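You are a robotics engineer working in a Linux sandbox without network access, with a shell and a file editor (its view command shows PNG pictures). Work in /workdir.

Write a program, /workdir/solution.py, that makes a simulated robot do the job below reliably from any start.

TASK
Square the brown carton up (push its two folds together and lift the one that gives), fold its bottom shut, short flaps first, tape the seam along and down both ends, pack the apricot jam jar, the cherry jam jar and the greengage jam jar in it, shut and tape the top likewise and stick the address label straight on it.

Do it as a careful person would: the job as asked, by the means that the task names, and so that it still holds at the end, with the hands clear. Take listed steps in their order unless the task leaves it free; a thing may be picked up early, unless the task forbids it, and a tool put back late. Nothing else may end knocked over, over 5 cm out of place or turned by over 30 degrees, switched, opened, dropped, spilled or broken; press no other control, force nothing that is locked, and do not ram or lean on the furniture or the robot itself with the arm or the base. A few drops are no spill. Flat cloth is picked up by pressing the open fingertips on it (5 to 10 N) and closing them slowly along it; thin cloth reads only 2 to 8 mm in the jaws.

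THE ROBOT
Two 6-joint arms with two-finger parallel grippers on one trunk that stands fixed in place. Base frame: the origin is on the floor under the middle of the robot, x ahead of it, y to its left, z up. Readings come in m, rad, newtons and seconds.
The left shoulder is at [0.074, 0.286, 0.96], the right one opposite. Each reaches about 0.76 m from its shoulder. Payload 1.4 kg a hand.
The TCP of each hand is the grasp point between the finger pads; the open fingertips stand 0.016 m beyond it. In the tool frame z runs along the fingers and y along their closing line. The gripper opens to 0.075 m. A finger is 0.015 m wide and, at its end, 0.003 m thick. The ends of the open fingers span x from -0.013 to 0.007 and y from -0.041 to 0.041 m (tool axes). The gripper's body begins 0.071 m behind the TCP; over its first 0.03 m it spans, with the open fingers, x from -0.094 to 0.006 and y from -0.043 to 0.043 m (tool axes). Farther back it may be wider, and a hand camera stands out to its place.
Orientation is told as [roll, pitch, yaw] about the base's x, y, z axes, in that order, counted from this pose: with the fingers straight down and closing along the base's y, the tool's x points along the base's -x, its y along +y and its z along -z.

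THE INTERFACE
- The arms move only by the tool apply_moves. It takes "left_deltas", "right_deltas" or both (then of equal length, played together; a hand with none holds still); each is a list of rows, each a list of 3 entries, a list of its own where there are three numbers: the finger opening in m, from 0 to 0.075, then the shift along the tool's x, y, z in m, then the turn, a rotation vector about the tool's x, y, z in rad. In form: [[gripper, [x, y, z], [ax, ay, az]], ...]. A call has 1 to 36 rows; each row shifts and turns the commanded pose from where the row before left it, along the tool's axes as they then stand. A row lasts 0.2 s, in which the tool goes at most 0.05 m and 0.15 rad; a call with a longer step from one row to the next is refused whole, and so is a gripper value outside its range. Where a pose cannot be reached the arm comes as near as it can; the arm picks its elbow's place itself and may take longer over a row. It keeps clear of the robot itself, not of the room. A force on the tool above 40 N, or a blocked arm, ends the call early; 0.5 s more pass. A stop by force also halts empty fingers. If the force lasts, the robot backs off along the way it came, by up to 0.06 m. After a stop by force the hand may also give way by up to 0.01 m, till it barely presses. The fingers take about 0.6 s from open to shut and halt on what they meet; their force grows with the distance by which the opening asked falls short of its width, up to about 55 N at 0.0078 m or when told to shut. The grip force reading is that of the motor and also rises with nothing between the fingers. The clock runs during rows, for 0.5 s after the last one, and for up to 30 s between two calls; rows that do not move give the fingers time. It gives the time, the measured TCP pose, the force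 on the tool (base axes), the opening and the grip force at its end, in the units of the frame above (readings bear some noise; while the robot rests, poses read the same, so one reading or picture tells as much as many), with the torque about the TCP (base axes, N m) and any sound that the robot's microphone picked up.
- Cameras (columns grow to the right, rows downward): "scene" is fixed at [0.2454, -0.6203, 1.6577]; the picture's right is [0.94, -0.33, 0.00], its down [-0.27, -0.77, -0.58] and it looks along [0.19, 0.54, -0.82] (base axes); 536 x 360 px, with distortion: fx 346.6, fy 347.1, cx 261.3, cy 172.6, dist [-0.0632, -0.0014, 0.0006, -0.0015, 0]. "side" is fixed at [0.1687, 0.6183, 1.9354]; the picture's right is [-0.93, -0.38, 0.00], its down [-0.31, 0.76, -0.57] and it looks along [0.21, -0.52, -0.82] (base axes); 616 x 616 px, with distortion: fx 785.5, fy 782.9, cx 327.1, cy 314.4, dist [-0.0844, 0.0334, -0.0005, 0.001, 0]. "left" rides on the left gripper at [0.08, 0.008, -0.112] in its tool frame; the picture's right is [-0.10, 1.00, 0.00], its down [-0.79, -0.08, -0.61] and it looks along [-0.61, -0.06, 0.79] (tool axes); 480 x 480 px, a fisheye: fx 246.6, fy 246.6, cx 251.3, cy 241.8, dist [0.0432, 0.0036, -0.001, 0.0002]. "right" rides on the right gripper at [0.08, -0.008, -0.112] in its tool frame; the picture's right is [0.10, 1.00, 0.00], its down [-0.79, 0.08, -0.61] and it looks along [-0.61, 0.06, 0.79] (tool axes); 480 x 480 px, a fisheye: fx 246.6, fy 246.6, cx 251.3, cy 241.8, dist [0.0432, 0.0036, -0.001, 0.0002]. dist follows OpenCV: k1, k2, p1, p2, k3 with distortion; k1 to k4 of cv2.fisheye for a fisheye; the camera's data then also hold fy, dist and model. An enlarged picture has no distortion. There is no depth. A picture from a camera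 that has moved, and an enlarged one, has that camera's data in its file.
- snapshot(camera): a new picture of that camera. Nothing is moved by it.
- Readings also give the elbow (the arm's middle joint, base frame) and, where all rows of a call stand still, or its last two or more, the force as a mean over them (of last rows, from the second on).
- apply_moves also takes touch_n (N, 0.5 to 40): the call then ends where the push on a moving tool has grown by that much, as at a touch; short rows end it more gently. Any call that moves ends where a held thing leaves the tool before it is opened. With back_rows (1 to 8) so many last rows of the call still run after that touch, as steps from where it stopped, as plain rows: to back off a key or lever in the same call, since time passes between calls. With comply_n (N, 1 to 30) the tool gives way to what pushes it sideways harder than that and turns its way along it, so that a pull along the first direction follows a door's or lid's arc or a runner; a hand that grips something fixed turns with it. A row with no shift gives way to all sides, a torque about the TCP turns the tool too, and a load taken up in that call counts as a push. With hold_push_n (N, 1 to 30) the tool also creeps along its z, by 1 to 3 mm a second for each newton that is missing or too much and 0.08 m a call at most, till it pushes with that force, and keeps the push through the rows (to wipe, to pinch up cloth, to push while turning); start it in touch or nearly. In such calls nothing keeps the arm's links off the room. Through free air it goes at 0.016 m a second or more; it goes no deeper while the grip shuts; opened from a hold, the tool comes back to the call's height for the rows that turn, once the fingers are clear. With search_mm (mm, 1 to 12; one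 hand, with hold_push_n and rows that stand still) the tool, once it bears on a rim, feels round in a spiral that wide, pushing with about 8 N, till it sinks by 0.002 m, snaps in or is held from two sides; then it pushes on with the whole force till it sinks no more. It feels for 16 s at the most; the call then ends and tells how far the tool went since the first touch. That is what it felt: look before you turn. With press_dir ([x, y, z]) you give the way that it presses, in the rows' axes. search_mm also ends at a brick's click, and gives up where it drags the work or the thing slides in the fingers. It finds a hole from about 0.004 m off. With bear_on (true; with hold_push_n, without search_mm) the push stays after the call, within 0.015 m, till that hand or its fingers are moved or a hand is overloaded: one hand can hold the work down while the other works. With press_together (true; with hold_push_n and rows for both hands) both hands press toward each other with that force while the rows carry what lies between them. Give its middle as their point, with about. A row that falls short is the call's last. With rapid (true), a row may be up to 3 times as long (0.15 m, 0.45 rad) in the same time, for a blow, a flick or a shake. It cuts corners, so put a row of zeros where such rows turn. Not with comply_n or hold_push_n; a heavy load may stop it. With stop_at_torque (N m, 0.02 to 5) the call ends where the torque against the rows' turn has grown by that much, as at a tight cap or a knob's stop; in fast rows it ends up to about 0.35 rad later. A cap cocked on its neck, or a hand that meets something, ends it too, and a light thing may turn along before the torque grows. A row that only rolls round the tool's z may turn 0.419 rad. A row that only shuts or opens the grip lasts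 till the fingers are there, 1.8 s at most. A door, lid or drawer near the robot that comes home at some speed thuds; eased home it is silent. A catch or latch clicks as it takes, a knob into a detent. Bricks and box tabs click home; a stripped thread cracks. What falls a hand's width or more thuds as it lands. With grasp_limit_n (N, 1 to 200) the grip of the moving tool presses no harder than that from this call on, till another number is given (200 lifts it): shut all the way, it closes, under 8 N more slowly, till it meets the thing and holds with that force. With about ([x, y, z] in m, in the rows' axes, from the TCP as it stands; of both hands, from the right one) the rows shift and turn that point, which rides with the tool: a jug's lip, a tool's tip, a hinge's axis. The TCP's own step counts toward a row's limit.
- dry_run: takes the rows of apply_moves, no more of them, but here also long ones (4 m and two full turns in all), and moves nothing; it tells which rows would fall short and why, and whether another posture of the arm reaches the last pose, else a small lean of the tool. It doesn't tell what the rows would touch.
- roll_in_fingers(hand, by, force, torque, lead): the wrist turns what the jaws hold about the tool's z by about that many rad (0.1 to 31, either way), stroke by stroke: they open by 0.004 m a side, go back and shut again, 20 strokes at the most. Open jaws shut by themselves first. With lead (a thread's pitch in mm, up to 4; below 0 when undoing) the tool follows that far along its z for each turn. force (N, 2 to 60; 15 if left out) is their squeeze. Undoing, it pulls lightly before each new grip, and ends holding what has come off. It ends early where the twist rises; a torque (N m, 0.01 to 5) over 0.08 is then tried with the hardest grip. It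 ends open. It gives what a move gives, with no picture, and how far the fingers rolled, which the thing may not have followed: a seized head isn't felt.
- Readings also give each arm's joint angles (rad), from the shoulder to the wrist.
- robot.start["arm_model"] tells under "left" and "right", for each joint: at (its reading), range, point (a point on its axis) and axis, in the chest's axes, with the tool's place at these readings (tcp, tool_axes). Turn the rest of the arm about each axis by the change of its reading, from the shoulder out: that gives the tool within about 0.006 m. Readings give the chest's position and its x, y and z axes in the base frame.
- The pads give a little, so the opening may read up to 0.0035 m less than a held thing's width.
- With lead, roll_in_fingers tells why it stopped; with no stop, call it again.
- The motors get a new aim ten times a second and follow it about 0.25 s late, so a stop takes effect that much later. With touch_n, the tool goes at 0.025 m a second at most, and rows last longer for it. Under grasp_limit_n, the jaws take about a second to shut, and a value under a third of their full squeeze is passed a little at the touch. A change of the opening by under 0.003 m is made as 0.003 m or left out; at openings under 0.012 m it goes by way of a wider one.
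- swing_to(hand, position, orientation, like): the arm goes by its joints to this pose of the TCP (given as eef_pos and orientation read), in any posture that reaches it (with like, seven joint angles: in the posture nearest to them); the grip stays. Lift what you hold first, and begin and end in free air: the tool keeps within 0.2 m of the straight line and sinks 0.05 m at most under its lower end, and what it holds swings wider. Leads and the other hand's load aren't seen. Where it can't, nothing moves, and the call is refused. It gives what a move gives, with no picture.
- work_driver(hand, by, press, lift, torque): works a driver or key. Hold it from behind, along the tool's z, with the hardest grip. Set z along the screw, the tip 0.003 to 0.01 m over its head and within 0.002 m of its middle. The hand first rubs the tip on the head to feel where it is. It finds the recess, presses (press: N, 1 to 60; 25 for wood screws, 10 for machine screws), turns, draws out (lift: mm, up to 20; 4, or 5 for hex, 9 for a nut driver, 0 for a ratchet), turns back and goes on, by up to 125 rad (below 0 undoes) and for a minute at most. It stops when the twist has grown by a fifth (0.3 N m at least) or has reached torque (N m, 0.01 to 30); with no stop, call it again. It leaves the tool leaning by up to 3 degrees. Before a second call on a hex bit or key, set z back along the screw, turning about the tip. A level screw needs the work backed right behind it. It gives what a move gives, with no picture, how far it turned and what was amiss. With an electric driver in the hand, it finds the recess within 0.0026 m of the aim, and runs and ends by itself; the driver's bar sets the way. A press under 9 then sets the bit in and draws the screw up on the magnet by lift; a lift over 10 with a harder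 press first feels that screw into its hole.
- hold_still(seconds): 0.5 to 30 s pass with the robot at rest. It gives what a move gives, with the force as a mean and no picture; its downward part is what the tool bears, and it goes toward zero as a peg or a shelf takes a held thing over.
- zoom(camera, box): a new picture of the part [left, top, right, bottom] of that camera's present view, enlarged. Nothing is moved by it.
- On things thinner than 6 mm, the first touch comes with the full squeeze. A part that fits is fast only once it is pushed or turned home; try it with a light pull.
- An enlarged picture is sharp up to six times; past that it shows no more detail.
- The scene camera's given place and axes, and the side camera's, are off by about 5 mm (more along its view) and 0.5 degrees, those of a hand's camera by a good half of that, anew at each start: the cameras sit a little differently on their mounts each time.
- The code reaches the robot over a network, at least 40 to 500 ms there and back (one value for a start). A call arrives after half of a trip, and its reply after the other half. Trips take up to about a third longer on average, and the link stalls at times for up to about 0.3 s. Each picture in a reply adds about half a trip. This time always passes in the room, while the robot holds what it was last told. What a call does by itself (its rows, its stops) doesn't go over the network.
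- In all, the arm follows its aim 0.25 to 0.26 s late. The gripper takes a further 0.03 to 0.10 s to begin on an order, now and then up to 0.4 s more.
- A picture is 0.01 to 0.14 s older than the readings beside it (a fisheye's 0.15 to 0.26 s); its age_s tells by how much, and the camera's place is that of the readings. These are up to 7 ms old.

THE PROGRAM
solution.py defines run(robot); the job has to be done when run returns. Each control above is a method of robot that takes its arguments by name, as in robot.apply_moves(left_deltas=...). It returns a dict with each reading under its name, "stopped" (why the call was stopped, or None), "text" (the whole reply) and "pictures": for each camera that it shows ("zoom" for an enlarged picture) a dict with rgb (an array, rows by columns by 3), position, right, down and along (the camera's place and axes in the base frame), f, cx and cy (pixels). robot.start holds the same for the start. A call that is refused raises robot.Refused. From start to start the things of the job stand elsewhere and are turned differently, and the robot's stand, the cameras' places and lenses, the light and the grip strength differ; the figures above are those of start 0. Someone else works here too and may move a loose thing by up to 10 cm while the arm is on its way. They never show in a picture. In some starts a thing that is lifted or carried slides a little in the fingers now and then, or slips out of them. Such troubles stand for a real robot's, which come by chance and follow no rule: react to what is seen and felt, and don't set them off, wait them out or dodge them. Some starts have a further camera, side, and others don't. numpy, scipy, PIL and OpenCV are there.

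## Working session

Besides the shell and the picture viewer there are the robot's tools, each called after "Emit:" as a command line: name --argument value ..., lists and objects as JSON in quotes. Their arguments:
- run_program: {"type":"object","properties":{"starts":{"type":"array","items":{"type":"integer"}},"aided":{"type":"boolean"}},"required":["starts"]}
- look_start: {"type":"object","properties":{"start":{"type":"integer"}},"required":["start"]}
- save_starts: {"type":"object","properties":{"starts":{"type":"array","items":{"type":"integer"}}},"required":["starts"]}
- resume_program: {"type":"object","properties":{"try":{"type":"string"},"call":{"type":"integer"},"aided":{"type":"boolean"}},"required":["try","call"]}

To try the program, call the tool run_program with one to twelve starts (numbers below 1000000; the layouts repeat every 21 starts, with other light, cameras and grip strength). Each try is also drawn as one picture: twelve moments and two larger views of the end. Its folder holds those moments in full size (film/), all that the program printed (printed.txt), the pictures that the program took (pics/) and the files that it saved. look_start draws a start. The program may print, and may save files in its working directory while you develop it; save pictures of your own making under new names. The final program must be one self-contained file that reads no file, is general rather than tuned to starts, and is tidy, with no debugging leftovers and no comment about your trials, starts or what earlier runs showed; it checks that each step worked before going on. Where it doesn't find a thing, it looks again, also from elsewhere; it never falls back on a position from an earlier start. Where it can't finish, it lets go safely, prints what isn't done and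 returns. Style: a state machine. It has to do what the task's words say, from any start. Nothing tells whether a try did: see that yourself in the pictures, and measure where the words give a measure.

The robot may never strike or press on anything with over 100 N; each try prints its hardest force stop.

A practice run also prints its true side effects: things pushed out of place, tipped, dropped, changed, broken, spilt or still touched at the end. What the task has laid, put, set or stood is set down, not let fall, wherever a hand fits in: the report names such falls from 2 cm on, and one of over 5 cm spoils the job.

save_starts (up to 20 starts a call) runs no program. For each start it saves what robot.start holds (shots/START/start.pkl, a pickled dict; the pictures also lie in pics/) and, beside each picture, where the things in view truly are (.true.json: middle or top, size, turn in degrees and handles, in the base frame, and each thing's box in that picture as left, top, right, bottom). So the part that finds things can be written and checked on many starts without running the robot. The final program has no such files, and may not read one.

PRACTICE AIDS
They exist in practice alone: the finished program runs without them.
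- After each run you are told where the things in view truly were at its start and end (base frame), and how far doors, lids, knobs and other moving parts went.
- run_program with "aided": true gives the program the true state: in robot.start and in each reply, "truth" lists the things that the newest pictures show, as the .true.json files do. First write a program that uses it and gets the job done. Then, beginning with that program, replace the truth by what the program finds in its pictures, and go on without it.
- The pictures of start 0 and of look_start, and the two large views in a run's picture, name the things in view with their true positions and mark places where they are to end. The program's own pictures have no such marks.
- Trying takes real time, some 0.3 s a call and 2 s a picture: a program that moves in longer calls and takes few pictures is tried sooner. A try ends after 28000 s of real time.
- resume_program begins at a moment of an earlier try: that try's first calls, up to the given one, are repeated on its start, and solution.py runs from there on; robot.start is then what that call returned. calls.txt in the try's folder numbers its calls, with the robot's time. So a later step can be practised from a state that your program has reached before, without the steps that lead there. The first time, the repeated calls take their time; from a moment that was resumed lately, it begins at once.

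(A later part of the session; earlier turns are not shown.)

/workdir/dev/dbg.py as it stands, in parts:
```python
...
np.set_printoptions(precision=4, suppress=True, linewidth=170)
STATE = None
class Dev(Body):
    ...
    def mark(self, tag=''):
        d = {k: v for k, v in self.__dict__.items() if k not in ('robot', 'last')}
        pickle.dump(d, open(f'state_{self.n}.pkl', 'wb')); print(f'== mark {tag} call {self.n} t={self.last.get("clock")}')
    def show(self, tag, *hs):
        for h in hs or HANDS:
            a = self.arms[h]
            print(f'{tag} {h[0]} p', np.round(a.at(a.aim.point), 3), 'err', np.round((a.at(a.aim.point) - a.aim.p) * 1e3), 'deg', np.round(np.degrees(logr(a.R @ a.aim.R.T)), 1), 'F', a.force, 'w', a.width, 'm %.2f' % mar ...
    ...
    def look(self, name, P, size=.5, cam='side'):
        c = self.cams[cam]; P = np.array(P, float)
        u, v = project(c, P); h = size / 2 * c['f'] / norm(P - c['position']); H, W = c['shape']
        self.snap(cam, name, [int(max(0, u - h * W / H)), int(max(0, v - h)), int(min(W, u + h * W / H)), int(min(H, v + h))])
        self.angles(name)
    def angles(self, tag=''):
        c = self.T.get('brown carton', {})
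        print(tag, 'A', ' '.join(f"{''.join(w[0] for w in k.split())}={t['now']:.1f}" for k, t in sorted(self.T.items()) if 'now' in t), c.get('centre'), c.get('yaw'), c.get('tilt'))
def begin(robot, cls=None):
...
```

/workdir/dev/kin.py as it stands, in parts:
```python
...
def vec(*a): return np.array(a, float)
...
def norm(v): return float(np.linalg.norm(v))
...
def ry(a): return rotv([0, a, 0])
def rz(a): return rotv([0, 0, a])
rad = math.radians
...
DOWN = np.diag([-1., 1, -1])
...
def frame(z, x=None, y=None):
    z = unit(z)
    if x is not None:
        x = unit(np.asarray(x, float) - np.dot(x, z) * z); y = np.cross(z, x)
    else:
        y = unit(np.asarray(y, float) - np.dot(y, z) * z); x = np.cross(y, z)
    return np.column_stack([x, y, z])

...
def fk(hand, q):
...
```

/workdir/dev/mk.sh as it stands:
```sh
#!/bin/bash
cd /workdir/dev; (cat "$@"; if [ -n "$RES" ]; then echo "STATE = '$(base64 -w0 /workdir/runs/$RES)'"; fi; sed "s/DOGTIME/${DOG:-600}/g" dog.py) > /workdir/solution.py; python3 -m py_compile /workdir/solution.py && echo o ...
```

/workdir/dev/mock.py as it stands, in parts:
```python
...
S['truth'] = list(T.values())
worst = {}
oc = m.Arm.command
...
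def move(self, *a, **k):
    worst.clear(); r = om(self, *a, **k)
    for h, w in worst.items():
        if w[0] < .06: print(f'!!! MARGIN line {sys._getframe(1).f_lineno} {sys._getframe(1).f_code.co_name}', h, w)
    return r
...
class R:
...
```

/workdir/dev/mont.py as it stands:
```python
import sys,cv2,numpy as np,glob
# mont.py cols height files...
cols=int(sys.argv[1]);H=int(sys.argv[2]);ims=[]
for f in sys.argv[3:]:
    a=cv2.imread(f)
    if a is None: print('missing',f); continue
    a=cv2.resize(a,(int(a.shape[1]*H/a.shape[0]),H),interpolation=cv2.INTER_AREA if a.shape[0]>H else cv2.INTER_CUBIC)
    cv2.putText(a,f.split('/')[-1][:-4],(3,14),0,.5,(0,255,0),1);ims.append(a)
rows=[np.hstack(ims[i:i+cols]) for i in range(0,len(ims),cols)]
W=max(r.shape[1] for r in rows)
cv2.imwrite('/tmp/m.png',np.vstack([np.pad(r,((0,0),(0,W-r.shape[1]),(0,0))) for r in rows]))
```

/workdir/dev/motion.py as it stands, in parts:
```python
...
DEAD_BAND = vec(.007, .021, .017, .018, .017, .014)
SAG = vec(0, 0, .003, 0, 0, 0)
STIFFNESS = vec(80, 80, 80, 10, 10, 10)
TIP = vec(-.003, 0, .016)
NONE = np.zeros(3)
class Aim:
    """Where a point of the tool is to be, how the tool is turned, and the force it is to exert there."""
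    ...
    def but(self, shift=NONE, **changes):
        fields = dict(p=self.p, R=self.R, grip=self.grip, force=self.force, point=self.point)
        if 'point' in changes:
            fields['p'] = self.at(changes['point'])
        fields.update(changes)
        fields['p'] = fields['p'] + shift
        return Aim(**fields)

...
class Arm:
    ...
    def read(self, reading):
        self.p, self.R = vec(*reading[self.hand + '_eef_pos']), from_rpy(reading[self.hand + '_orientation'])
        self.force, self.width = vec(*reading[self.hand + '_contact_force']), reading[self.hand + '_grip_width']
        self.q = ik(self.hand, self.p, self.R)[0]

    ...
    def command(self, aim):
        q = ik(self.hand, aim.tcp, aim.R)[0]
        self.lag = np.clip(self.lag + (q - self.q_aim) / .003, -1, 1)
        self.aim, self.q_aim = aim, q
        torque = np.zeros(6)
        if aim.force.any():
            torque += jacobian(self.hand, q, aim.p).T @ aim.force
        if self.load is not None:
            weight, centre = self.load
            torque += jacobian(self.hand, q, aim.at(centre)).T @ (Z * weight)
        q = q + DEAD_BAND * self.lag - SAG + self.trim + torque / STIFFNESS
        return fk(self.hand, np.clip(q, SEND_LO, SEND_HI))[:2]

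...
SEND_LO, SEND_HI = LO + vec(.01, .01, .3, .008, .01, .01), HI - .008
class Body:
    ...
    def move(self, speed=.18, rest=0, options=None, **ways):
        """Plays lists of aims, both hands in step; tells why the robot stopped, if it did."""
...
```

Emit:
run_program --starts '[0]' --aided true

```text
start 0: the program ran to its end; ended at 17 s after 10 calls; force stops 0; side effects: parcel back bottom is still touched; parcel left top is still touched; parcel right bottom is still touched; picture: runs/030_start0/film.png
truly, at the start (base frame, m): brown carton middle [0.526, 0.044, 0.742], turned -85.0 degrees; apricot jam jar middle [0.411, -0.336, 0.782], turned -78.0 degrees; brown carton inside top [0.484, 0.04, 0.819], turned -85.0 degrees; cherry jam jar middle [0.433, -0.443, 0.782], turned -78.0 degrees; greengage jam jar middle [0.505, -0.372, 0.782], turned -78.0 degrees; address label middle [0.41, 0.26, 0.815], turned -100.0 degrees; brown carton left bottom flap middle [0.441, 0.066, 0.749], turned to 0.0 degrees (shut 90.0, open 0.0); brown carton front bottom flap middle [0.44, 0.036, 0.742], turned to 0.0 degrees (shut 90.0, open 0.0); label feeder middle [0.436, 0.255, 0.777], turned -100.0 degrees; jam board middle [0.461, -0.381, 0.746], turned -78.0 degrees; brown carton back bottom flap middle [0.454, -0.113, 0.751], turned to 0.0 degrees (shut 90.0, open 0.0); brown carton left wall middle [0.523, 0.074, 0.749], turned to 2.0 degrees (shut 90.0, open 0.0); brown carton right bottom flap middle [0.46, -0.143, 0.744], turned to -0.0 degrees (shut 90.0, open 0.0); brown carton back wall middle [0.54, -0.106, 0.751], turned to 178.0 degrees (shut 90.0, open 0.0); brown carton left top flap middle [0.605, 0.081, 0.749],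 turned to 0.0 degrees (shut 90.0, open 0.0); brown carton front top flap middle [0.612, 0.052, 0.742], turned to 0.0 degrees (shut 90.0, open 0.0)
truly, at the end (base frame, m): brown carton middle [0.533, 0.038, 0.778], turned -82.0 degrees; apricot jam jar middle [0.411, -0.336, 0.782], turned -78.0 degrees; brown carton inside top [0.517, 0.036, 0.864], turned -82.0 degrees; cherry jam jar middle [0.433, -0.443, 0.782], turned -78.0 degrees; greengage jam jar middle [0.505, -0.372, 0.782], turned -78.0 degrees; address label middle [0.41, 0.26, 0.815], turned -100.0 degrees; brown carton front top flap middle [0.615, 0.05, 0.753], turned to 1.0 degrees (shut 90.0, open 0.0); brown carton back bottom flap middle [0.476, -0.121, 0.815], turned to -3.9 degrees (shut 90.0, open 0.0); brown carton left top flap middle [0.609, 0.079, 0.76], turned to -0.5 degrees (shut 90.0, open 0.0); brown carton right bottom flap middle [0.48, -0.151, 0.8], turned to -7.8 degrees (shut 90.0, open 0.0); brown carton back wall middle [0.557, -0.11, 0.786], turned to 178.0 degrees (shut 90.0, open 0.0); brown carton front bottom flap middle [0.452, 0.027, 0.803], turned to -1.6 degrees (shut 90.0, open 0.0); brown carton back top flap middle [0.639, -0.098, 0.76], turned to 0.4 degrees (shut 90.0, open 0.0); brown carton left bottom flap middle [0.453, 0.057, 0.809], turned to 0.0 degrees (shut 90.0, open 0.0); brown carton left wall middle [0.531, 0.068, 0.784], turned to 2.0 degrees (shut 90.0, open 0.0); carton leaflet middle [0.86, -0.043, 0.873], turned -88.0 degrees
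truly, parts that move: brown carton left bottom flap turns from 90 (shut) to 0 (open) degrees: 0 at the start, 0 to 0 on the way, 0 at the end; brown carton front bottom flap turns from 90 (shut) to 0 (open) degrees: 0 at the start, -1.6 to 0 on the way, -1.6 at the end; brown carton back bottom flap turns from 90 (shut) to 0 (open) degrees: 0 at the start, -3.9 to 0.3 on the way, -3.9 at the end; brown carton left wall turns from 90 (shut) to 0 (open) degrees: 2 at the start, 2 to 2 on the way, 2 at the end; brown carton right bottom flap turns from 90 (shut) to 0 (open) degrees: -0 at the start, -7.9 to -0 on the way, -7.8 at the end; brown carton back wall turns from 90 (shut) to 0 (open) degrees: 178 at the start, 178 to 178 on the way, 178 at the end; brown carton left top flap turns from 90 (shut) to 0 (open) degrees: 0 at the start, -0.6 to 0.4 on the way, -0.5 at the end; brown carton front top flap turns from 90 (shut) to 0 (open) degrees: 0 at the start, 0 to 1.1 on the way, 1 at the end
above l p [0.675 0.022 0.782] err [1. 0. 2.] deg [-0.3 -0.1  0.3] F [-3.8  1.   0.1] w 0.0 m 0.25
above r p [ 0.387 -0.102  0.754] err [ -6.  -4. -11.] deg [-1.2  2.  -0.1] F [-0.3 -1.3  0.9] w 0.06 m 0.37
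down l p [0.663 0.025 0.74 ] err [-10.   3.  -0.] deg [ 1.   3.1 -0.3] F [-10.1   3.3  14.6] w 0.0 m 0.25
down r p [ 0.39  -0.1    0.731] err [-3. -2. -6.] deg [-0.8  1.1 -0.3] F [-0.5 -1.   1.5] w 0.06 m 0.38
 A bbf=0.0 btf=0.4 bw=178.0 fbf=-0.0 ftf=-0.0 lbf=0.0 ltf=0.4 lw=2.0 rbf=-0.0 [0.526, 0.044, 0.742] -85.0 0
hover r p [ 0.398 -0.097  0.734] err [ 0.  1. -1.] deg [ 0.1  0.2 -0.1] F [-0.4 -0.1  1.5] w 0.06 m 0.39
[4] stopped in row 5 (left hand): the arm was blocked (hand on something outside); the commanded pose is now the measured one []
in l p [0.656 0.024 0.756] err [0. 0. 0.] deg [0. 0. 0.] F [0.2 0.7 1.5] w 0.0 m 0.25
in r p [ 0.429 -0.087  0.769] err [0. 0. 0.] deg [0. 0. 0.] F [-1.2 -1.   1.7] w 0.06 m 0.46
 A bbf=0.3 btf=0.4 bw=178.0 fbf=-0.0 ftf=0.0 lbf=0.0 ltf=0.4 lw=2.0 rbf=-0.2 [0.529, 0.042, 0.742] -84.0 0
== mark  call 4 t=9.6
up l p [0.658 0.024 0.758] err [2. 0. 2.] deg [-0.1 -0.4  0.1] F [1.4 0.2 0.5] w 0.0 m 0.25
up r p [ 0.442 -0.093  0.806] err [4. 1. 5.] deg [ 0.5 -1.2 -0.4] F [ 0.3  0.6 -1.8] w 0.06 m 0.20
 A bbf=-1.2 btf=0.4 bw=178.0 fbf=-0.0 ftf=0.9 lbf=0.0 ltf=-0.4 lw=2.0 rbf=-0.2 [0.532, 0.039, 0.777] -83.0 17
in l p [0.666 0.021 0.74 ] err [-7. -1. -0.] deg [ 0.6  1.9 -0.5] F [-1.8  1.  11.5] w 0.0 m 0.25
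in r p [ 0.467 -0.081  0.813] err [10.  2. 17.] deg [ 1.3 -3.3 -0.8] F [-2.1 -1.   1.5] w 0.06 m 0.26
 A bbf=-2.1 btf=0.4 bw=178.0 fbf=-0.0 ftf=1.1 lbf=0.0 ltf=-0.6 lw=2.0 rbf=-2.9 [0.534, 0.039, 0.784] -82.0 21
[8] stopped in row 5 (left hand): the arm was blocked (hand on something outside); the commanded pose is now the measured one []
in l p [0.659 0.023 0.756] err [0. 0. 0.] deg [0. 0. 0.] F [-1.   2.6  2.5] w 0.0 m 0.25
in r p [ 0.48  -0.072  0.832] err [0. 0. 0.] deg [0. 0. 0.] F [-0.3  0.1 -1.2] w 0.06 m 0.31
 A bbf=-3.9 btf=0.4 bw=178.0 fbf=-1.6 ftf=1.0 lbf=0.0 ltf=-0.5 lw=2.0 rbf=-7.9 [0.533, 0.038, 0.778] -82.0 18
a2 A bbf=-3.9 btf=0.4 bw=178.0 fbf=-1.6 ftf=1.0 lbf=0.0 ltf=-0.5 lw=2.0 rbf=-7.8 [0.533, 0.038, 0.778] -82.0 18
== mark  call 10 t=None
wall 42 s
```

```bash
cd /workdir; d=$(ls -d runs/* | tail -1); python3 dev/mont.py 3 480 $d/a0.png $d/a1.png $d/a2.png && echo fine $d
```

```text
fine runs/030_start0
```

View /tmp/m.png

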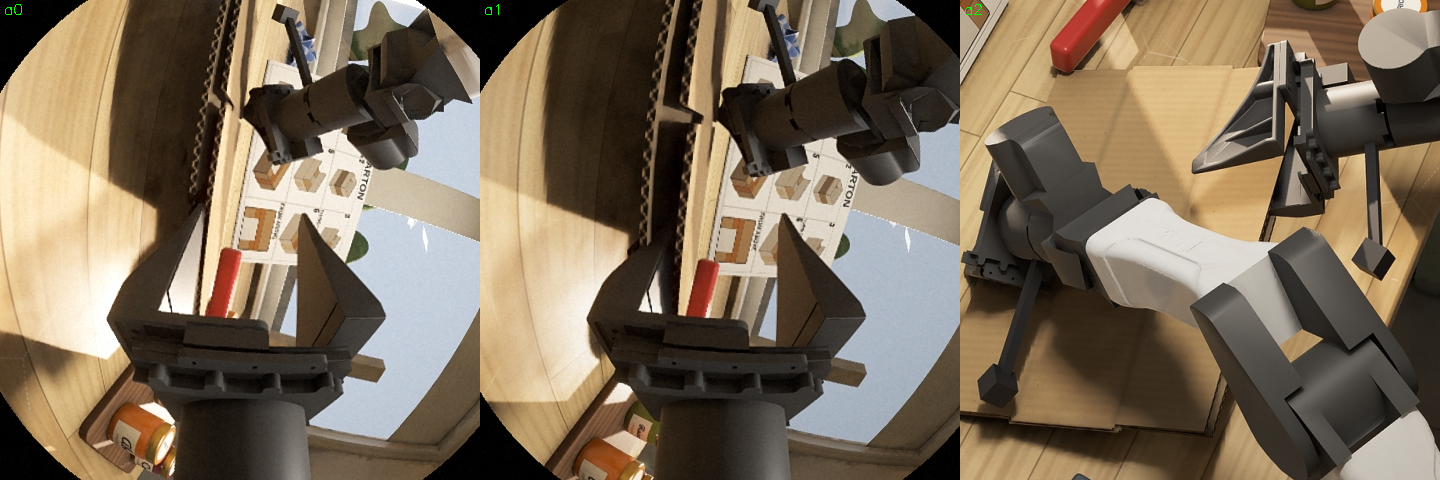

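```bash
cd /workdir/dev; cp e1.py e_wedge.py
python3 - <<'EOF'
s=open('motion.py').read()
s=s.replace("""        q = q + DEAD_BAND * self.lag - SAG + self.trim + torque / STIFFNESS
        return fk(self.hand, np.clip(q, SEND_LO, SEND_HI))[:2]""","""        lead = DEAD_BAND * self.lag - SAG + self.trim + torque / STIFFNESS
        lead *= min(1, MOST_LEAD / (norm(fk(self.hand, q + lead)[0] - aim.tcp) + 1e-6))
        return fk(self.hand, np.clip(q + lead, SEND_LO, SEND_HI))[:2]""")
s=s.replace("TIP = vec","MOST_LEAD = .098\nTIP = vec")
open('motion.py','w').write(s)
EOF
cat > e1.py <<'EOF'
def run(robot):
    b = begin(robot)
    b.move(left=b.left.aim.but(vec(-.03, .06, .1)), right=b.right.aim.but(point=TIP, grip=0), speed=.1, rest=3); b.show('grip'); b.angles()
    Q = ry(1.22); e, d, w = Q @ -Y, Q @ -X, Q @ Z
    RR = Q @ rz(.3) @ ry(-math.pi/2) @ rz(-math.pi/2) @ DOWN
    G = Aim(vec(.45, -.03, .97), RR, 0, point=TIP)
    lft = Aim(vec(.46, .22, 1.0), rz(-1.3) @ ry(-.1) @ DOWN, 0, point=TIP)
    b.move(left=lft.but(vec(0, .1, 0), by_joints=True))
    b.move(right=[Aim(vec(.46, -.05, .9), ry(.7) @ ry(-1.22) @ RR, 0, point=TIP), G], speed=.12); b.show('V'); b.look('a0', G.p - Z*.1, .5)
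    for k in 'left wall', 'back wall', 'back bottom flap': print(k, b.T[k])
    b.mark()
    t = b.T['left wall']; D = vec(*t['pivot']); D += d * (.036 - (D - vec(*t['centre'])) @ d); print('D', D, (D - G.p) @ np.column_stack([e, d, w]))
    def L(th, f, off=.007):
        th = rad(th); u, m = -math.cos(th)*e - math.sin(th)*w, math.cos(th)*w - math.sin(th)*e
        c = D + .125*u + off*m
        return dict(left=Aim(c, frame(-d - .4*m, x=u), 0, -m*f, TIP), right=G.but(point=G.R.T @ (c - G.tcp), force=m*f*.9))
    b.move(left=[L(0, 0, .04)['left'].but(d*.1), L(0, 0, .04)['left']])
    b.move(**L(2, 1), speed=.05); b.show('touch'); b.angles()
    for th in 8, 15, 22, 30, 40, 50:
        b.move(**L(th, min(5, 2 + th/6)), speed=.06); b.show(f'{th}'); b.angles()
    b.look('a1', G.p - Z*.1, .5); b.mark()
    for th in 40, 30, 20, 10:
        b.move(**L(th, 0), speed=.06); b.angles()
EOF
RES=030_start0/state_10.pkl DOG=200 ./mk.sh kin.py motion.py dbg.py e1.py; timeout 60 python3 mock.py
```

```text
ok
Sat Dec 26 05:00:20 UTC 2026
!!! MARGIN line 315 run left (np.float64(-0.08749952625477198), array([ 0.  ,  0.58,  0.91,  1.62,  1.47, -1.29]), array([0.459, 0.324, 1.016]))
!!! MARGIN line 316 run right (np.float64(0.0306737110760662), array([0.49, 0.29, 1.62, 0.79, 1.46, 2.03]), array([ 0.444, -0.032,  0.985]))
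left wall {'name': 'brown carton left wall', 'centre': [0.523, 0.074, 0.749], 'moves': 'turns', 'axis': [-1.0, -0.09, 0.0], 'pivot': [0.53, -0.001, 0.749], 'now': 2.0, 'shut_open': [90.0, 0.0], 'box': [231, 239, 313, 284]}
back wall {'name': 'brown carton back wall', 'centre': [0.54, -0.106, 0.751], 'moves': 'turns', 'axis': [-1.0, -0.09, 0.0], 'pivot': [0.549, -0.21, 0.748], 'now': 178.0, 'shut_open': [90.0, 0.0], 'box': [137, 250, 243, 291]}
back bottom flap {'name': 'brown carton back bottom flap', 'centre': [0.454, -0.113, 0.751], 'handles': [[0.427, -0.15, 0.751]], 'moves': 'turns', 'axis': [0.09, -1.0, 0.0], 'pivot': [0.492, -0.11, 0.751], 'now': 0.0, 'shut_open': [90.0, 0.0], 'box': [121, 218, 229, 267]}
== mark  call 14 t=8.9
D [ 0.5168 -0.001   0.7851] [-0.029  -0.1966 -0.0008]
!!! MARGIN line 324 run left (np.float64(-0.21138810240395278), array([ 0.4 ,  1.17,  0.24,  1.75,  1.55, -1.14]), array([0.514, 0.148, 0.92 ]))
!!! MARGIN line 325 run left (-0.11501771606673294, array([ 0.41,  1.39,  0.24,  1.53,  1.56, -1.15]), array([0.55 , 0.127, 0.813]))
!!! MARGIN line 325 run right (np.float64(0.0306737110760662), array([0.49, 0.29, 1.62, 0.79, 1.46, 2.03]), array([ 0.444, -0.032,  0.985]))
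!!! MARGIN line 327 run right (np.float64(0.0306737110760662), array([0.49, 0.29, 1.62, 0.79, 1.46, 2.03]), array([ 0.444, -0.032,  0.985]))
!!! MARGIN line 327 run right (np.float64(0.0306737110760662), array([0.49, 0.29, 1.62, 0.79, 1.46, 2.03]), array([ 0.444, -0.032,  0.985]))
!!! MARGIN line 327 run right (np.float64(0.0306737110760662), array([0.49, 0.29, 1.62, 0.79, 1.46, 2.03]), array([ 0.444, -0.032,  0.985]))
!!! MARGIN line 327 run right (np.float64(0.0306737110760662), array([0.49, 0.29, 1.62, 0.79, 1.46, 2.03]), array([ 0.444, -0.032,  0.985]))
!!! MARGIN line 327 run right (np.float64(0.0306737110760662), array([0.49, 0.29, 1.62, 0.79, 1.46, 2.03]), array([ 0.444, -0.032,  0.985]))
!!! MARGIN line 327 run right (np.float64(0.0306737110760662), array([0.49, 0.29, 1.62, 0.79, 1.46, 2.03]), array([ 0.444, -0.032,  0.985]))
== mark  call 23 t=23.5
!!! MARGIN line 330 run right (np.float64(0.0306737110760662), array([0.49, 0.29, 1.62, 0.79, 1.46, 2.03]), array([ 0.444, -0.032,  0.985]))
!!! MARGIN line 330 run right (np.float64(0.0306737110760662), array([0.49, 0.29, 1.62, 0.79, 1.46, 2.03]), array([ 0.444, -0.032,  0.985]))
!!! MARGIN line 330 run right (np.float64(0.0306737110760662), array([0.49, 0.29, 1.62, 0.79, 1.46, 2.03]), array([ 0.444, -0.032,  0.985]))
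!!! MARGIN line 330 run right (np.float64(0.0306737110760662), array([0.49, 0.29, 1.62, 0.79, 1.46, 2.03]), array([ 0.444, -0.032,  0.985]))
wall 1 s
sim time 31.09999999999999
```

```bash
cd /workdir/dev; python3 - <<'EOF'
s=open('mock.py').read()
s=s.replace("if w[0] < .06: print(f'!!! MARGIN line {sys._getframe(1).f_lineno} {sys._getframe(1).f_code.co_name}', h, w)","key = (sys._getframe(1).f_lineno, h)\n        if w[0] < .06 and w[0] < seen.get(key, 9) - .03: seen[key] = w[0]; print(f'!!! MARGIN line {key[0]} {sys._getframe(1).f_code.co_name} {h} {w[0]:.2f}', w[1], w[2])")
s=s.replace("worst = {}","worst = {}; seen = {}\nm.MOCK = True")
open('mock.py','w').write(s)
s=open('dbg.py').read()
s=s.replace("STATE = None","STATE = None; MOCK = False")
open('dbg.py','w').write(s)
s=open('e1.py').read()
s=s.replace("Q = ry(1.22);","Q = rz(.35) @ ry(1.22);").replace("vec(.45, -.03, .97)","vec(.46, -.03, .965)").replace("ry(.7) @ ry(-1.22) @ RR","rz(.2) @ ry(.7) @ Q.T @ RR")
s=s.replace("lft = Aim(vec(.46, .22, 1.0), rz(-1.3) @ ry(-.1)","lft = Aim(vec(.41, .2, 1.0), rz(-1.)  @ ry(-.1)")
s=s.replace("    def L(th","    if MOCK: D = G.p - .07*e - .05*d\n    def L(th")
open('e1.py','w').write(s)
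EOF
RES=030_start0/state_10.pkl DOG=200 ./mk.sh kin.py motion.py dbg.py e1.py; timeout 60 python3 mock.py | grep -v "^left wall\|^back"
```

```text
ok
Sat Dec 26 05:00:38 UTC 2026
!!! MARGIN line 315 run left 0.05 [ 0.05  0.35  1.25  1.48  1.49 -0.95] [0.408 0.304 1.016]
== mark  call 14 t=8.9
D [ 0.5205 -0.0045  0.7766] [-0.0032 -0.1994 -0.0031]
!!! MARGIN line 325 run left -0.24 [ 0.4   0.62  0.76  1.77  1.54 -0.79] [0.411 0.18  1.039]
== mark  call 23 t=23.1
wall 1 s
sim time 30.699999999999992
```

```bash
cd /workdir/dev; sed -i "s/\['left'\].but(d\*.1)/['left'].but(d*.09, R=rz(-1.) @ ry(-.25) @ DOWN)/" e1.py; RES=030_start0/state_10.pkl DOG=200 ./mk.sh kin.py motion.py dbg.py e1.py; timeout 60 python3 mock.py | grep -v "^left wall\|^back"
```

```text
ok
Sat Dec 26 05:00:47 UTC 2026
!!! MARGIN line 315 run left 0.05 [ 0.05  0.35  1.25  1.48  1.49 -0.95] [0.408 0.304 1.016]
== mark  call 14 t=8.9
D [ 0.5205 -0.0045  0.7766] [-0.0032 -0.1994 -0.0031]
== mark  call 23 t=22.9
wall 0 s
sim time 30.49999999999999
```

Emit:
resume_program --try "030_start0" --call 10 --aided true

```text
start 0: the program ran to its end; ended at 49 s after 17 calls; force stops 0; side effects: parcel back bottom is still touched; picture: runs/031_start0/film.png
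truly, at the start (base frame, m): brown carton middle [0.526, 0.044, 0.742], turned -85.0 degrees; apricot jam jar middle [0.411, -0.336, 0.782], turned -78.0 degrees; brown carton inside top [0.484, 0.04, 0.819], turned -85.0 degrees; cherry jam jar middle [0.433, -0.443, 0.782], turned -78.0 degrees; greengage jam jar middle [0.505, -0.372, 0.782], turned -78.0 degrees; address label middle [0.41, 0.26, 0.815], turned -100.0 degrees; brown carton left bottom flap middle [0.441, 0.066, 0.749], turned to 0.0 degrees (shut 90.0, open 0.0); brown carton front bottom flap middle [0.44, 0.036, 0.742], turned to 0.0 degrees (shut 90.0, open 0.0); label feeder middle [0.436, 0.255, 0.777], turned -100.0 degrees; jam board middle [0.461, -0.381, 0.746], turned -78.0 degrees; brown carton back bottom flap middle [0.454, -0.113, 0.751], turned to 0.0 degrees (shut 90.0, open 0.0); brown carton left wall middle [0.523, 0.074, 0.749], turned to 2.0 degrees (shut 90.0, open 0.0); brown carton right bottom flap middle [0.46, -0.143, 0.744], turned to -0.0 degrees (shut 90.0, open 0.0); brown carton back wall middle [0.54, -0.106, 0.751], turned to 178.0 degrees (shut 90.0, open 0.0); brown carton left top flap middle [0.605, 0.081, 0.749], turned to 0.0 degrees (shut 90.0, open 0.0); brown carton front top flap middle [0.612, 0.052, 0.742], turned to 0.0 degrees (shut 90.0, open 0.0)
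truly, at the end (base frame, m): brown carton middle [0.443, 0.064, 0.876], turned -70.0 degrees; apricot jam jar middle [0.411, -0.336, 0.782], turned -78.0 degrees; brown carton inside top [0.461, 0.064, 0.961], turned -70.0 degrees; cherry jam jar middle [0.433, -0.443, 0.782], turned -78.0 degrees; greengage jam jar middle [0.505, -0.372, 0.782], turned -78.0 degrees; address label middle [0.41, 0.26, 0.815], turned -100.0 degrees; brown carton back bottom flap middle [0.482, -0.078, 0.978], turned to -26.0 degrees (shut 90.0, open 0.0); brown carton left bottom flap middle [0.392, 0.077, 0.956], turned to 1.6 degrees (shut 90.0, open 0.0); brown carton left wall middle [0.451, 0.104, 0.904], turned to 23.1 degrees (shut 90.0, open 0.0); brown carton right bottom flap middle [0.464, -0.121, 0.937], turned to -1.5 degrees (shut 90.0, open 0.0); brown carton back wall middle [0.53, -0.054, 0.913], turned to 156.9 degrees (shut 90.0, open 0.0); brown carton front bottom flap middle [0.382, 0.037, 0.93], turned to -1.5 degrees (shut 90.0, open 0.0); brown carton right wall middle [0.522, -0.094, 0.885], turned to 23.1 degrees (shut 90.0, open 0.0); brown carton left top flap middle [0.509, 0.13, 0.852], turned to -1.3 degrees (shut 90.0, open 0.0); brown carton front top flap middle [0.505, 0.091, 0.822], turned to 2.8 degrees (shut 90.0, open 0.0); brown carton back top flap middle [0.59, -0.027, 0.857], turned to 1.0 degrees (shut 90.0, open 0.0)
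truly, parts that move: brown carton left bottom flap turns from 90 (shut) to 0 (open) degrees: 0 at the start, 0 to 6 on the way, 1.6 at the end; brown carton front bottom flap turns from 90 (shut) to 0 (open) degrees: 0 at the start, -2.1 to 0 on the way, -1.5 at the end; brown carton back bottom flap turns from 90 (shut) to 0 (open) degrees: 0 at the start, -34.7 to 0.3 on the way, -26 at the end; brown carton left wall turns from 90 (shut) to 0 (open) degrees: 2 at the start, 2 to 48 on the way, 23.1 at the end; brown carton right bottom flap turns from 90 (shut) to 0 (open) degrees: -0 at the start, -7.9 to -0 on the way, -1.5 at the end; brown carton back wall turns from 90 (shut) to 0 (open) degrees: 178 at the start, 132 to 178 on the way, 156.9 at the end; brown carton left top flap turns from 90 (shut) to 0 (open) degrees: 0 at the start, -3.2 to 0.4 on the way, -1.3 at the end; brown carton front top flap turns from 90 (shut) to 0 (open) degrees: 0 at the start, 0 to 7.6 on the way, 2.8 at the end
3, 0.078, 0.904] -71.0 58
8 l p [0.42  0.148 0.934] err [ 0.  1. -4.] deg [ 0.5  1.3 -1. ] F [4.6 1.2 1.5] w 0.0 m 0.15
8 r p [0.446 0.144 0.94 ] err [27. -3.  2.] deg [-0.2 -2.7 -2.5] F [-3.2 -2.1 -2.3] w 0.0026 m 0.43
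 A bbf=-11.1 btf=1.0 bw=171.1 fbf=-1.4 ftf=2.6 lbf=0.0 ltf=-1.7 lw=8.9 rbf=-1.6 [0.457, 0.075, 0.898] -71.0 54
15 l p [0.407 0.143 0.932] err [-0.  3. -2.] deg [ 0.7  1.1 -0.9] F [5.1 1.8 2.6] w 0.0 m 0.25
15 r p [0.436 0.141 0.941] err [30.  1.  7.] deg [ 1.  -3.4 -2.3] F [-2.7 -2.6 -0.2] w 0.0026 m 0.43
 A bbf=-15.1 btf=1.0 bw=162.7 fbf=-1.4 ftf=4.2 lbf=0.0 ltf=-2.8 lw=17.3 rbf=-1.6 [0.45, 0.071, 0.889] -70.0 49
22 l p [0.398 0.138 0.924] err [ 3.  6. -4.] deg [ 1.2  0.5 -0.3] F [6.4 3.4 2.8] w 0.0 m 0.34
22 r p [0.423 0.137 0.941] err [28.  6. 12.] deg [ 2.1 -3.5 -1.8] F [-3.1 -3.9 -0.3] w 0.0026 m 0.43
 A bbf=-19.7 btf=1.0 bw=154.9 fbf=-1.4 ftf=4.9 lbf=0.0 ltf=-3.0 lw=25.1 rbf=-1.6 [0.444, 0.067, 0.88] -70.0 44
30 l p [0.386 0.128 0.921] err [ 3.  8. -2.] deg [ 1.6  0.1 -0.3] F [5.3 5.6 2.3] w 0.0 m 0.44
30 r p [0.406 0.131 0.941] err [22. 10. 18.] deg [ 3.5 -3.  -1.1] F [-2.9 -4.1  0.1] w 0.0026 m 0.43
 A bbf=-25.0 btf=1.0 bw=146.7 fbf=-1.4 ftf=5.9 lbf=0.0 ltf=-3.2 lw=33.3 rbf=-1.5 [0.44, 0.063, 0.868] -69.0 38
40 l p [0.372 0.114 0.916] err [ 1. 11. -1.] deg [2.  0.3 0. ] F [4.9 5.5 2.8] w 0.0 m 0.56
40 r p [0.386 0.116 0.938] err [15. 13. 21.] deg [ 4.5 -2.9  0.4] F [-1.1 -4.9 -0.7] w 0.0029 m 0.43
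 A bbf=-30.5 btf=1.0 bw=138.8 fbf=-1.4 ftf=6.9 lbf=4.0 ltf=-3.2 lw=41.2 rbf=-1.5 [0.438, 0.058, 0.855] -67.0 33
50 l p [0.36  0.095 0.913] err [-1. 11.  2.] deg [ 1.8  0.9 -0.2] F [3.9 6.2 2.9] w 0.0 m 0.68
50 r p [0.373 0.098 0.932] err [11. 14. 21.] deg [ 5.  -2.9  1.5] F [-2.1 -5.   0. ] w 0.0029 m 0.43
 A bbf=-34.7 btf=1.0 bw=132.0 fbf=-2.1 ftf=7.6 lbf=6.0 ltf=-2.9 lw=48.0 rbf=-1.5 [0.442, 0.051, 0.844] -65.0 28
a1 A bbf=-34.7 btf=1.0 bw=132.0 fbf=-2.1 ftf=7.6 lbf=6.0 ltf=-2.9 lw=48.0 rbf=-1.5 rw=48.0 [0.442, 0.051, 0.844] -65.0 28
== mark  call 23 t=None
 A bbf=-33.5 btf=1.0 bw=145.9 fbf=-1.8 ftf=4.7 lbf=3.9 ltf=-2.1 lw=34.1 rbf=-1.5 rw=34.1 [0.441, 0.056, 0.856] -68.0 32
 A bbf=-29.2 btf=1.0 bw=152.6 fbf=-1.5 ftf=3.2 lbf=1.7 ltf=-1.3 lw=27.4 rbf=-1.5 rw=27.4 [0.443, 0.06, 0.867] -69.0 37
 A bbf=-26.2 btf=1.0 bw=156.6 fbf=-1.5 ftf=2.8 lbf=1.6 ltf=-1.3 lw=23.4 rbf=-1.5 rw=23.4 [0.443, 0.064, 0.875] -69.0 40
 A bbf=-26.0 btf=1.0 bw=156.9 fbf=-1.5 ftf=2.8 lbf=1.6 ltf=-1.3 lw=23.1 rbf=-1.5 rw=23.1 [0.443, 0.064, 0.876] -70.0 40
wall 93 s
```

```bash
cd /workdir; d=$(ls -d runs/* | tail -1); head -16 $d/printed.txt | cut -c1-250; python3 dev/mont.py 2 560 $d/a0.png $d/a1.png && echo fine $d
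```

```text
grip l p [0.628 0.085 0.844] err [ -1.   2. -12.] deg [-0.   1.3 -0.2] F [ 2.4 -1.2 -0.9] w 0.0 m 0.63
grip r p [ 0.49  -0.068  0.816] err [ -4.   2. -11.] deg [-0.4  2.4  0.1] F [-0.5 -0.3  1.3] w 0.0026 m 0.31
 A bbf=-3.6 btf=1.0 bw=175.7 fbf=-1.4 ftf=1.4 lbf=0.0 ltf=-0.8 lw=4.3 rbf=-5.1 [0.533, 0.042, 0.782] -80.0 17
V l p [0.411 0.3   1.002] err [ 1. -0.  2.] deg [-0.   0.9 -0.2] F [ 0.4  0.2 -0.7] w 0.0 m 0.05
V r p [ 0.474 -0.035  0.965] err [14. -5.  0.] deg [-0.8 -2.7 -2.3] F [-0.5 -0.4 -2. ] w 0.0026 m 0.43
a0 A bbf=-8.2 btf=1.0 bw=178.0 fbf=-1.4 ftf=1.3 lbf=0.0 ltf=-0.9 lw=2.0 rbf=-2.8 [0.464, 0.078, 0.903] -71.0 58
left wall {'name': 'brown carton left wall', 'centre': [0.459, 0.108, 0.909], 'moves': 'turns', 'axis': [-0.49, -0.22, 0.84], 'pivot': [0.484, 0.038, 0.905], 'now': 2.0, 'shut_open': [90.0, 0.0]}
back wall {'name': 'brown carton back wall', 'centre': [0.519, -0.061, 0.9], 'moves': 'turns', 'axis': [-0.49, -0.22, 0.84], 'pivot': [0.551, -0.161, 0.893], 'now': 178.0, 'shut_open': [90.0, 0.0]}
back bottom flap {'name': 'brown carton back bottom flap', 'centre': [0.481, -0.079, 0.975], 'handles': [[0.481, -0.116, 1.001]], 'moves': 'turns', 'axis': [0.32, -0.95, -0.06], 'pivot': [0.496, -0.072, 0.941], 'now': -8.2, 'shut_open': [90.0, 0.0]}
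== mark  call 14 t=None
D [0.4712 0.0333 0.9422] [-0.0556 -0.0325  0.0225]
touch l p [0.428 0.152 0.939] err [-3.  0. -4.] deg [-0.2  2.  -0.4] F [3.4 0.3 1.3] w 0.0 m 0.07
touch r p [0.452 0.146 0.94 ] err [21. -5. -3.] deg [-1.1 -1.8 -2.3] F [-2.1 -1.9 -1.7] w 0.0026 m 0.43
 A bbf=-8.5 btf=1.0 bw=177.7 fbf=-1.4 ftf=1.4 lbf=0.0 ltf=-0.9 lw=2.3 rbf=-2.2 [0.463, 0.078, 0.904] -71.0 58
8 l p [0.42  0.148 0.934] err [ 0.  1. -4.] deg [ 0.5  1.3 -1. ] F [4.6 1.2 1.5] w 0.0 m 0.15
8 r p [0.446 0.144 0.94 ] err [27. -3.  2.] deg [-0.2 -2.7 -2.5] F [-3.2 -2.1 -2.3] w 0.0026 m 0.43
fine runs/031_start0
```

View /tmp/m.png

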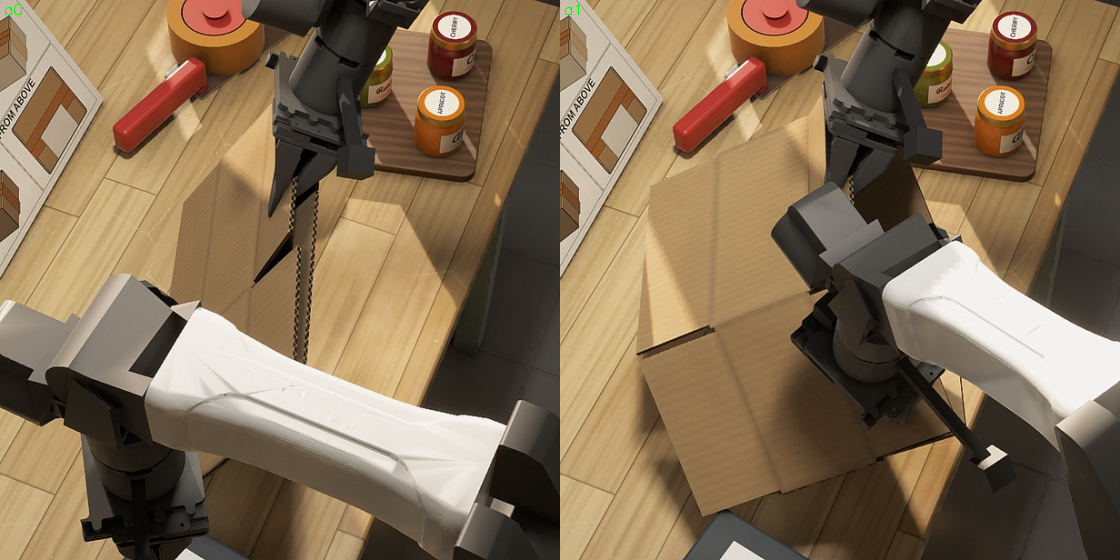

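```bash
cd /workdir/dev
cat > e1.py <<'EOF'
def run(robot):
    b = begin(robot)
    b.move(left=b.left.aim.but(vec(-.03, .06, .1)), right=b.right.aim.but(point=TIP, grip=0), speed=.1, rest=3); b.show('grip'); b.angles()
    def axes(tilt): 
        Q = rz(.3) @ ry(math.pi/2 - tilt); return Q, Q @ -Y, Q @ -X, Q @ Z
    RH = rz(.3) @ ry(-math.pi/2) @ rz(-math.pi/2) @ DOWN
    Q, e, d, w = axes(.3)
    G = Aim(vec(.44, -.04, .995), Q @ RH, 0, point=TIP)
    lft = Aim(vec(.39, .2, 1.03), rz(-1.)  @ ry(-.25) @ DOWN, 0, point=TIP)
    b.move(left=lft.but(vec(0, .1, 0), by_joints=True))
    b.move(right=[Aim(vec(.46, -.05, .93), rz(.2) @ ry(.7) @ RH, 0, point=TIP), G], speed=.12); b.show('V'); b.look('a0', G.p - Z*.1, .5)
    b.mark()
    t = b.T['left wall']; D = vec(*t['pivot']); D += d * (.036 - (D - vec(*t['centre'])) @ d); off = (D - G.p) @ np.column_stack([e, d, w]); print('D', D, off)
    if MOCK: off = vec(-.056, -.04, .01)
    def L(th, f, gap=.007):
        Q, e, d, w = axes(.3 - .2*min(th, 90)/90)
        g = G.but(vec(-.02, -.03, -.01)*min(th, 90)/90, R=Q @ RH)
        D = g.p + np.column_stack([e, d, w]) @ off
        th = rad(th); u, m = -math.cos(th)*e - math.sin(th)*w, math.cos(th)*w - math.sin(th)*e
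        c = D + .12*u + gap*m
        return dict(left=Aim(c, frame(-d - .42*m, x=u), 0, -m*f, TIP), right=g.but(point=g.R.T @ (c - g.tcp), force=m*f*.9))
    b.move(left=[L(0, 0, .04)['left'].but(d*.09, R=rz(-1.) @ ry(-.25) @ DOWN), L(0, 0, .04)['left']])
    b.move(**L(2, 1), speed=.05); b.show('touch'); b.angles()
    for th in 20, 40, 60, 80, 100, 115, 125:
        b.move(**L(th, min(6, 2 + th/6)), speed=.08); b.show(f'{th}'); b.angles()
    b.look('a1', G.p - Z*.1, .5); b.mark()
    for th in 105, 90, 75:
        b.move(**L(th, 0), speed=.06); b.angles()
    b.look('a2', G.p - Z*.1, .5); b.mark()
EOF
RES=030_start0/state_10.pkl DOG=200 ./mk.sh kin.py motion.py dbg.py e1.py; timeout 60 python3 mock.py
```

```text
ok
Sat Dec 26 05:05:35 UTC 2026
!!! MARGIN line 317 run left 0.05 [-0.01  0.21  1.31  1.49  1.36 -1.  ] [0.386 0.306 1.045]
== mark  call 14 t=9.1
D [ 0.5211 -0.0037  0.779 ] [-0.0107 -0.2324  0.0205]
!!! MARGIN line 329 run left -0.35 [ 0.43  0.96  0.38  1.88  1.51 -0.85] [0.446 0.149 0.987]
!!! MARGIN line 330 run left -0.27 [ 0.43  0.88  0.53  1.8   1.5  -0.84] [0.441 0.148 0.986]
!!! MARGIN line 332 run left -0.04 [ 0.48  0.66  0.96  1.58  1.48 -0.74] [0.407 0.136 0.975]
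== mark  call 24 t=28.4
== mark  call 28 t=35.7
wall 1 s
sim time 35.699999999999996
```

```bash
cd /workdir/dev; sed -i "s/Q = rz(.3) @ ry(math.pi\/2 - tilt)/Q = rz(.4) @ ry(math.pi\/2 - tilt)/; s/axes(.3)/axes(.45)/; s/axes(.3 - .2\*/axes(.45 - .3*/; s/vec(.44, -.04, .995)/vec(.435, -.03, .995)/; s/- .42\*m/- .36*m/; s/vec(-.02, -.03, -.01)/vec(-.015, -.04, 0)/" e1.py; RES=030_start0/state_10.pkl DOG=200 ./mk.sh kin.py motion.py dbg.py e1.py; timeout 60 python3 mock.py
```

```text
ok
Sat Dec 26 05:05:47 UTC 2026
!!! MARGIN line 317 run left 0.05 [-0.01  0.21  1.31  1.49  1.36 -1.  ] [0.386 0.306 1.045]
== mark  call 14 t=8.9
D [ 0.5195 -0.0054  0.7725] [ 0.0103 -0.2384 -0.018 ]
!!! MARGIN line 329 run left -0.06 [ 0.45  0.4   0.95  1.59  1.46 -0.56] [0.387 0.148 1.07 ]
== mark  call 24 t=28.0
== mark  call 28 t=35.3
wall 1 s
sim time 35.3
```

```bash
cd /workdir/dev; sed -i "s/but(d\*.09, R=rz(-1.) @ ry(-.25)/but(d*.08, R=rz(-1.) @ ry(-.35)/" e1.py; RES=030_start0/state_10.pkl DOG=200 ./mk.sh kin.py motion.py dbg.py e1.py; timeout 60 python3 mock.py | grep MARG
```

```text
ok
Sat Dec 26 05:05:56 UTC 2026
!!! MARGIN line 317 run left 0.05 [-0.01  0.21  1.31  1.49  1.36 -1.  ] [0.386 0.306 1.045]
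!!! MARGIN line 329 run left 0.06 [ 0.04  0.21  1.3   1.48  1.36 -0.94] [0.386 0.287 1.047]
```

Emit:
resume_program --try "030_start0" --call 10 --aided true

```text
start 0: the program ran to its end; ended at 48 s after 18 calls; force stops 0; side effects: parcel left is still touched; parcel left bottom is still touched; parcel back bottom is still touched; picture: runs/032_start0/film.png
truly, at the start (base frame, m): brown carton middle [0.526, 0.044, 0.742], turned -85.0 degrees; apricot jam jar middle [0.411, -0.336, 0.782], turned -78.0 degrees; brown carton inside top [0.484, 0.04, 0.819], turned -85.0 degrees; cherry jam jar middle [0.433, -0.443, 0.782], turned -78.0 degrees; greengage jam jar middle [0.505, -0.372, 0.782], turned -78.0 degrees; address label middle [0.41, 0.26, 0.815], turned -100.0 degrees; brown carton left bottom flap middle [0.441, 0.066, 0.749], turned to 0.0 degrees (shut 90.0, open 0.0); brown carton front bottom flap middle [0.44, 0.036, 0.742], turned to 0.0 degrees (shut 90.0, open 0.0); label feeder middle [0.436, 0.255, 0.777], turned -100.0 degrees; jam board middle [0.461, -0.381, 0.746], turned -78.0 degrees; brown carton back bottom flap middle [0.454, -0.113, 0.751], turned to 0.0 degrees (shut 90.0, open 0.0); brown carton left wall middle [0.523, 0.074, 0.749], turned to 2.0 degrees (shut 90.0, open 0.0); brown carton right bottom flap middle [0.46, -0.143, 0.744], turned to -0.0 degrees (shut 90.0, open 0.0); brown carton back wall middle [0.54, -0.106, 0.751], turned to 178.0 degrees (shut 90.0, open 0.0); brown carton left top flap middle [0.605, 0.081, 0.749], turned to 0.0 degrees (shut 90.0, open 0.0); brown carton front top flap middle [0.612, 0.052, 0.742], turned to 0.0 degrees (shut 90.0, open 0.0)
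truly, at the end (base frame, m): brown carton middle [0.331, -0.162, 0.882], turned -68.0 degrees; apricot jam jar middle [0.411, -0.336, 0.782], turned -78.0 degrees; brown carton inside top [0.394, -0.146, 0.94], turned -68.0 degrees; cherry jam jar middle [0.433, -0.443, 0.782], turned -78.0 degrees; greengage jam jar middle [0.505, -0.372, 0.782], turned -78.0 degrees; address label middle [0.41, 0.26, 0.815], turned -100.0 degrees; brown carton back bottom flap middle [0.435, -0.094, 1.005], turned to 0.3 degrees (shut 90.0, open 0.0); brown carton left bottom flap middle [0.337, -0.04, 0.997], turned to 2.4 degrees (shut 90.0, open 0.0); brown carton left wall middle [0.35, -0.021, 0.918], turned to 106.1 degrees (shut 90.0, open 0.0); brown carton back wall middle [0.45, -0.074, 0.922], turned to 73.9 degrees (shut 90.0, open 0.0); brown carton front bottom flap middle [0.316, -0.182, 0.964], turned to -1.5 degrees (shut 90.0, open 0.0); brown carton left top flap middle [0.363, -0.002, 0.839], turned to -0.7 degrees (shut 90.0, open 0.0); brown carton back top flap middle [0.463, -0.055, 0.839], turned to 0.9 degrees (shut 90.0, open 0.0); brown carton right bottom flap middle [0.418, -0.235, 0.965], turned to -1.5 degrees (shut 90.0, open 0.0); brown carton front top flap middle [0.346, -0.143, 0.799], turned to 1.2 degrees (shut 90.0, open 0.0); brown carton right wall middle [0.431, -0.216, 0.886], turned to 106.1 degrees (shut 90.0, open 0.0)
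truly, parts that move: brown carton left bottom flap turns from 90 (shut) to 0 (open) degrees: 0 at the start, 0 to 3.5 on the way, 2.4 at the end; brown carton front bottom flap turns from 90 (shut) to 0 (open) degrees: 0 at the start, -1.6 to 0 on the way, -1.5 at the end; brown carton back bottom flap turns from 90 (shut) to 0 (open) degrees: 0 at the start, -3.9 to 0.6 on the way, 0.3 at the end; brown carton left wall turns from 90 (shut) to 0 (open) degrees: 2 at the start, 2 to 107.7 on the way, 106.1 at the end; brown carton right bottom flap turns from 90 (shut) to 0 (open) degrees: -0 at the start, -7.8 to -0 on the way, -1.5 at the end; brown carton back wall turns from 90 (shut) to 0 (open) degrees: 178 at the start, 72.3 to 178 on the way, 73.9 at the end; brown carton left top flap turns from 90 (shut) to 0 (open) degrees: 0 at the start, -0.7 to 0 on the way, -0.7 at the end; brown carton front top flap turns from 90 (shut) to 0 (open) degrees: 0 at the start, 0 to 1.2 on the way, 1.2 at the end
.948] err [3. 8. 5.] deg [ -1.7  -1.2 -12.6] F [-1.9  4.7 -0.8] w 0.0 m 0.68
80 r p [0.288 0.004 0.952] err [ 9. 28.  9.] deg [ 4.9 -1.6 -1.9] F [-3.  -2.5 -1.9] w 0.0026 m 0.26
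 A bbf=-0.5 btf=0.9 bw=93.9 fbf=-1.5 ftf=1.2 lbf=2.7 ltf=-0.7 lw=86.1 rbf=-1.5 [0.316, -0.11, 0.885] -68.0 74
[21] None ['left hand out of reach, approached as far as the arm can: row 1 (row 1: the arm would meet the other arm; short by 0.003 m and 0.017 rad)']
100 l p [ 0.283 -0.017  0.948] err [-7. 51.  1.] deg [  2.1  -2.4 -31.9] F [-1.8  3.7 -1.2] w 0.0 m 0.56
100 r p [ 0.301 -0.036  0.949] err [11. 32.  2.] deg [ 5.6 -3.2 -2.1] F [-0.7 -2.  -1.4] w 0.0026 m 0.21
 A bbf=-0.7 btf=0.9 bw=93.7 fbf=-1.5 ftf=1.2 lbf=2.8 ltf=-0.7 lw=86.3 rbf=-1.5 [0.316, -0.11, 0.885] -68.0 74
115 l p [ 0.291 -0.048  0.948] err [-19.  46.   0.] deg [  2.1  -3.3 -32.3] F [-1.4  2.6 -1.2] w 0.0 m 0.28
115 r p [ 0.314 -0.064  0.949] err [ 5. 29.  1.] deg [ 5.2 -2.3 -1.6] F [-0.4 -0.9 -1.1] w 0.0026 m 0.21
 A bbf=0.6 btf=0.9 bw=81.0 fbf=-1.5 ftf=1.2 lbf=1.7 ltf=-0.7 lw=99.0 rbf=-1.5 [0.324, -0.144, 0.884] -68.0 76
125 l p [ 0.3   -0.065  0.946] err [-26.  42.  -4.] deg [  2.6  -3.5 -31.9] F [-2.2  2.3 -1.6] w 0.0 m 0.09
125 r p [ 0.327 -0.08   0.95 ] err [ 1. 27.  1.] deg [ 4.9 -1.6 -1.5] F [ 0.1 -1.7 -2.1] w 0.0026 m 0.21
 A bbf=0.2 btf=0.9 bw=72.5 fbf=-1.5 ftf=1.2 lbf=1.6 ltf=-0.7 lw=107.5 rbf=-1.5 [0.333, -0.163, 0.881] -68.0 76
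a1 A bbf=0.2 btf=0.9 bw=72.3 fbf=-1.5 ftf=1.2 lbf=1.6 ltf=-0.7 lw=107.7 rbf=-1.5 rw=107.7 [0.333, -0.164, 0.881] -68.0 76
== mark  call 24 t=None
[25] None ['left hand out of reach, approached as far as the arm can: row 2 (row 2: the arm would meet the other arm; short by 0.004 m and 0.017 rad)']
 A bbf=0.1 btf=0.9 bw=72.5 fbf=-1.5 ftf=1.2 lbf=2.8 ltf=-0.7 lw=107.5 rbf=-1.5 rw=107.5 [0.332, -0.164, 0.881] -68.0 76
[26] None ['left hand out of reach, approached as far as the arm can: row 2 (row 2: the arm would meet the other arm; short by 0.005 m and 0.035 rad)']
 A bbf=0.1 btf=0.9 bw=72.6 fbf=-1.5 ftf=1.2 lbf=3.0 ltf=-0.7 lw=107.4 rbf=-1.5 rw=107.4 [0.332, -0.164, 0.881] -68.0 76
[27] stopped in row 2 (left hand): the arm was blocked (arm near the other arm); the commanded pose is now the measured one []
 A bbf=0.3 btf=0.9 bw=73.6 fbf=-1.5 ftf=1.2 lbf=2.5 ltf=-0.7 lw=106.4 rbf=-1.5 rw=106.4 [0.331, -0.163, 0.882] -68.0 77
a2 A bbf=0.3 btf=0.9 bw=73.8 fbf=-1.5 ftf=1.2 lbf=2.4 ltf=-0.7 lw=106.2 rbf=-1.5 rw=106.2 [0.331, -0.162, 0.882] -68.0 76
== mark  call 28 t=None
wall 88 s
```

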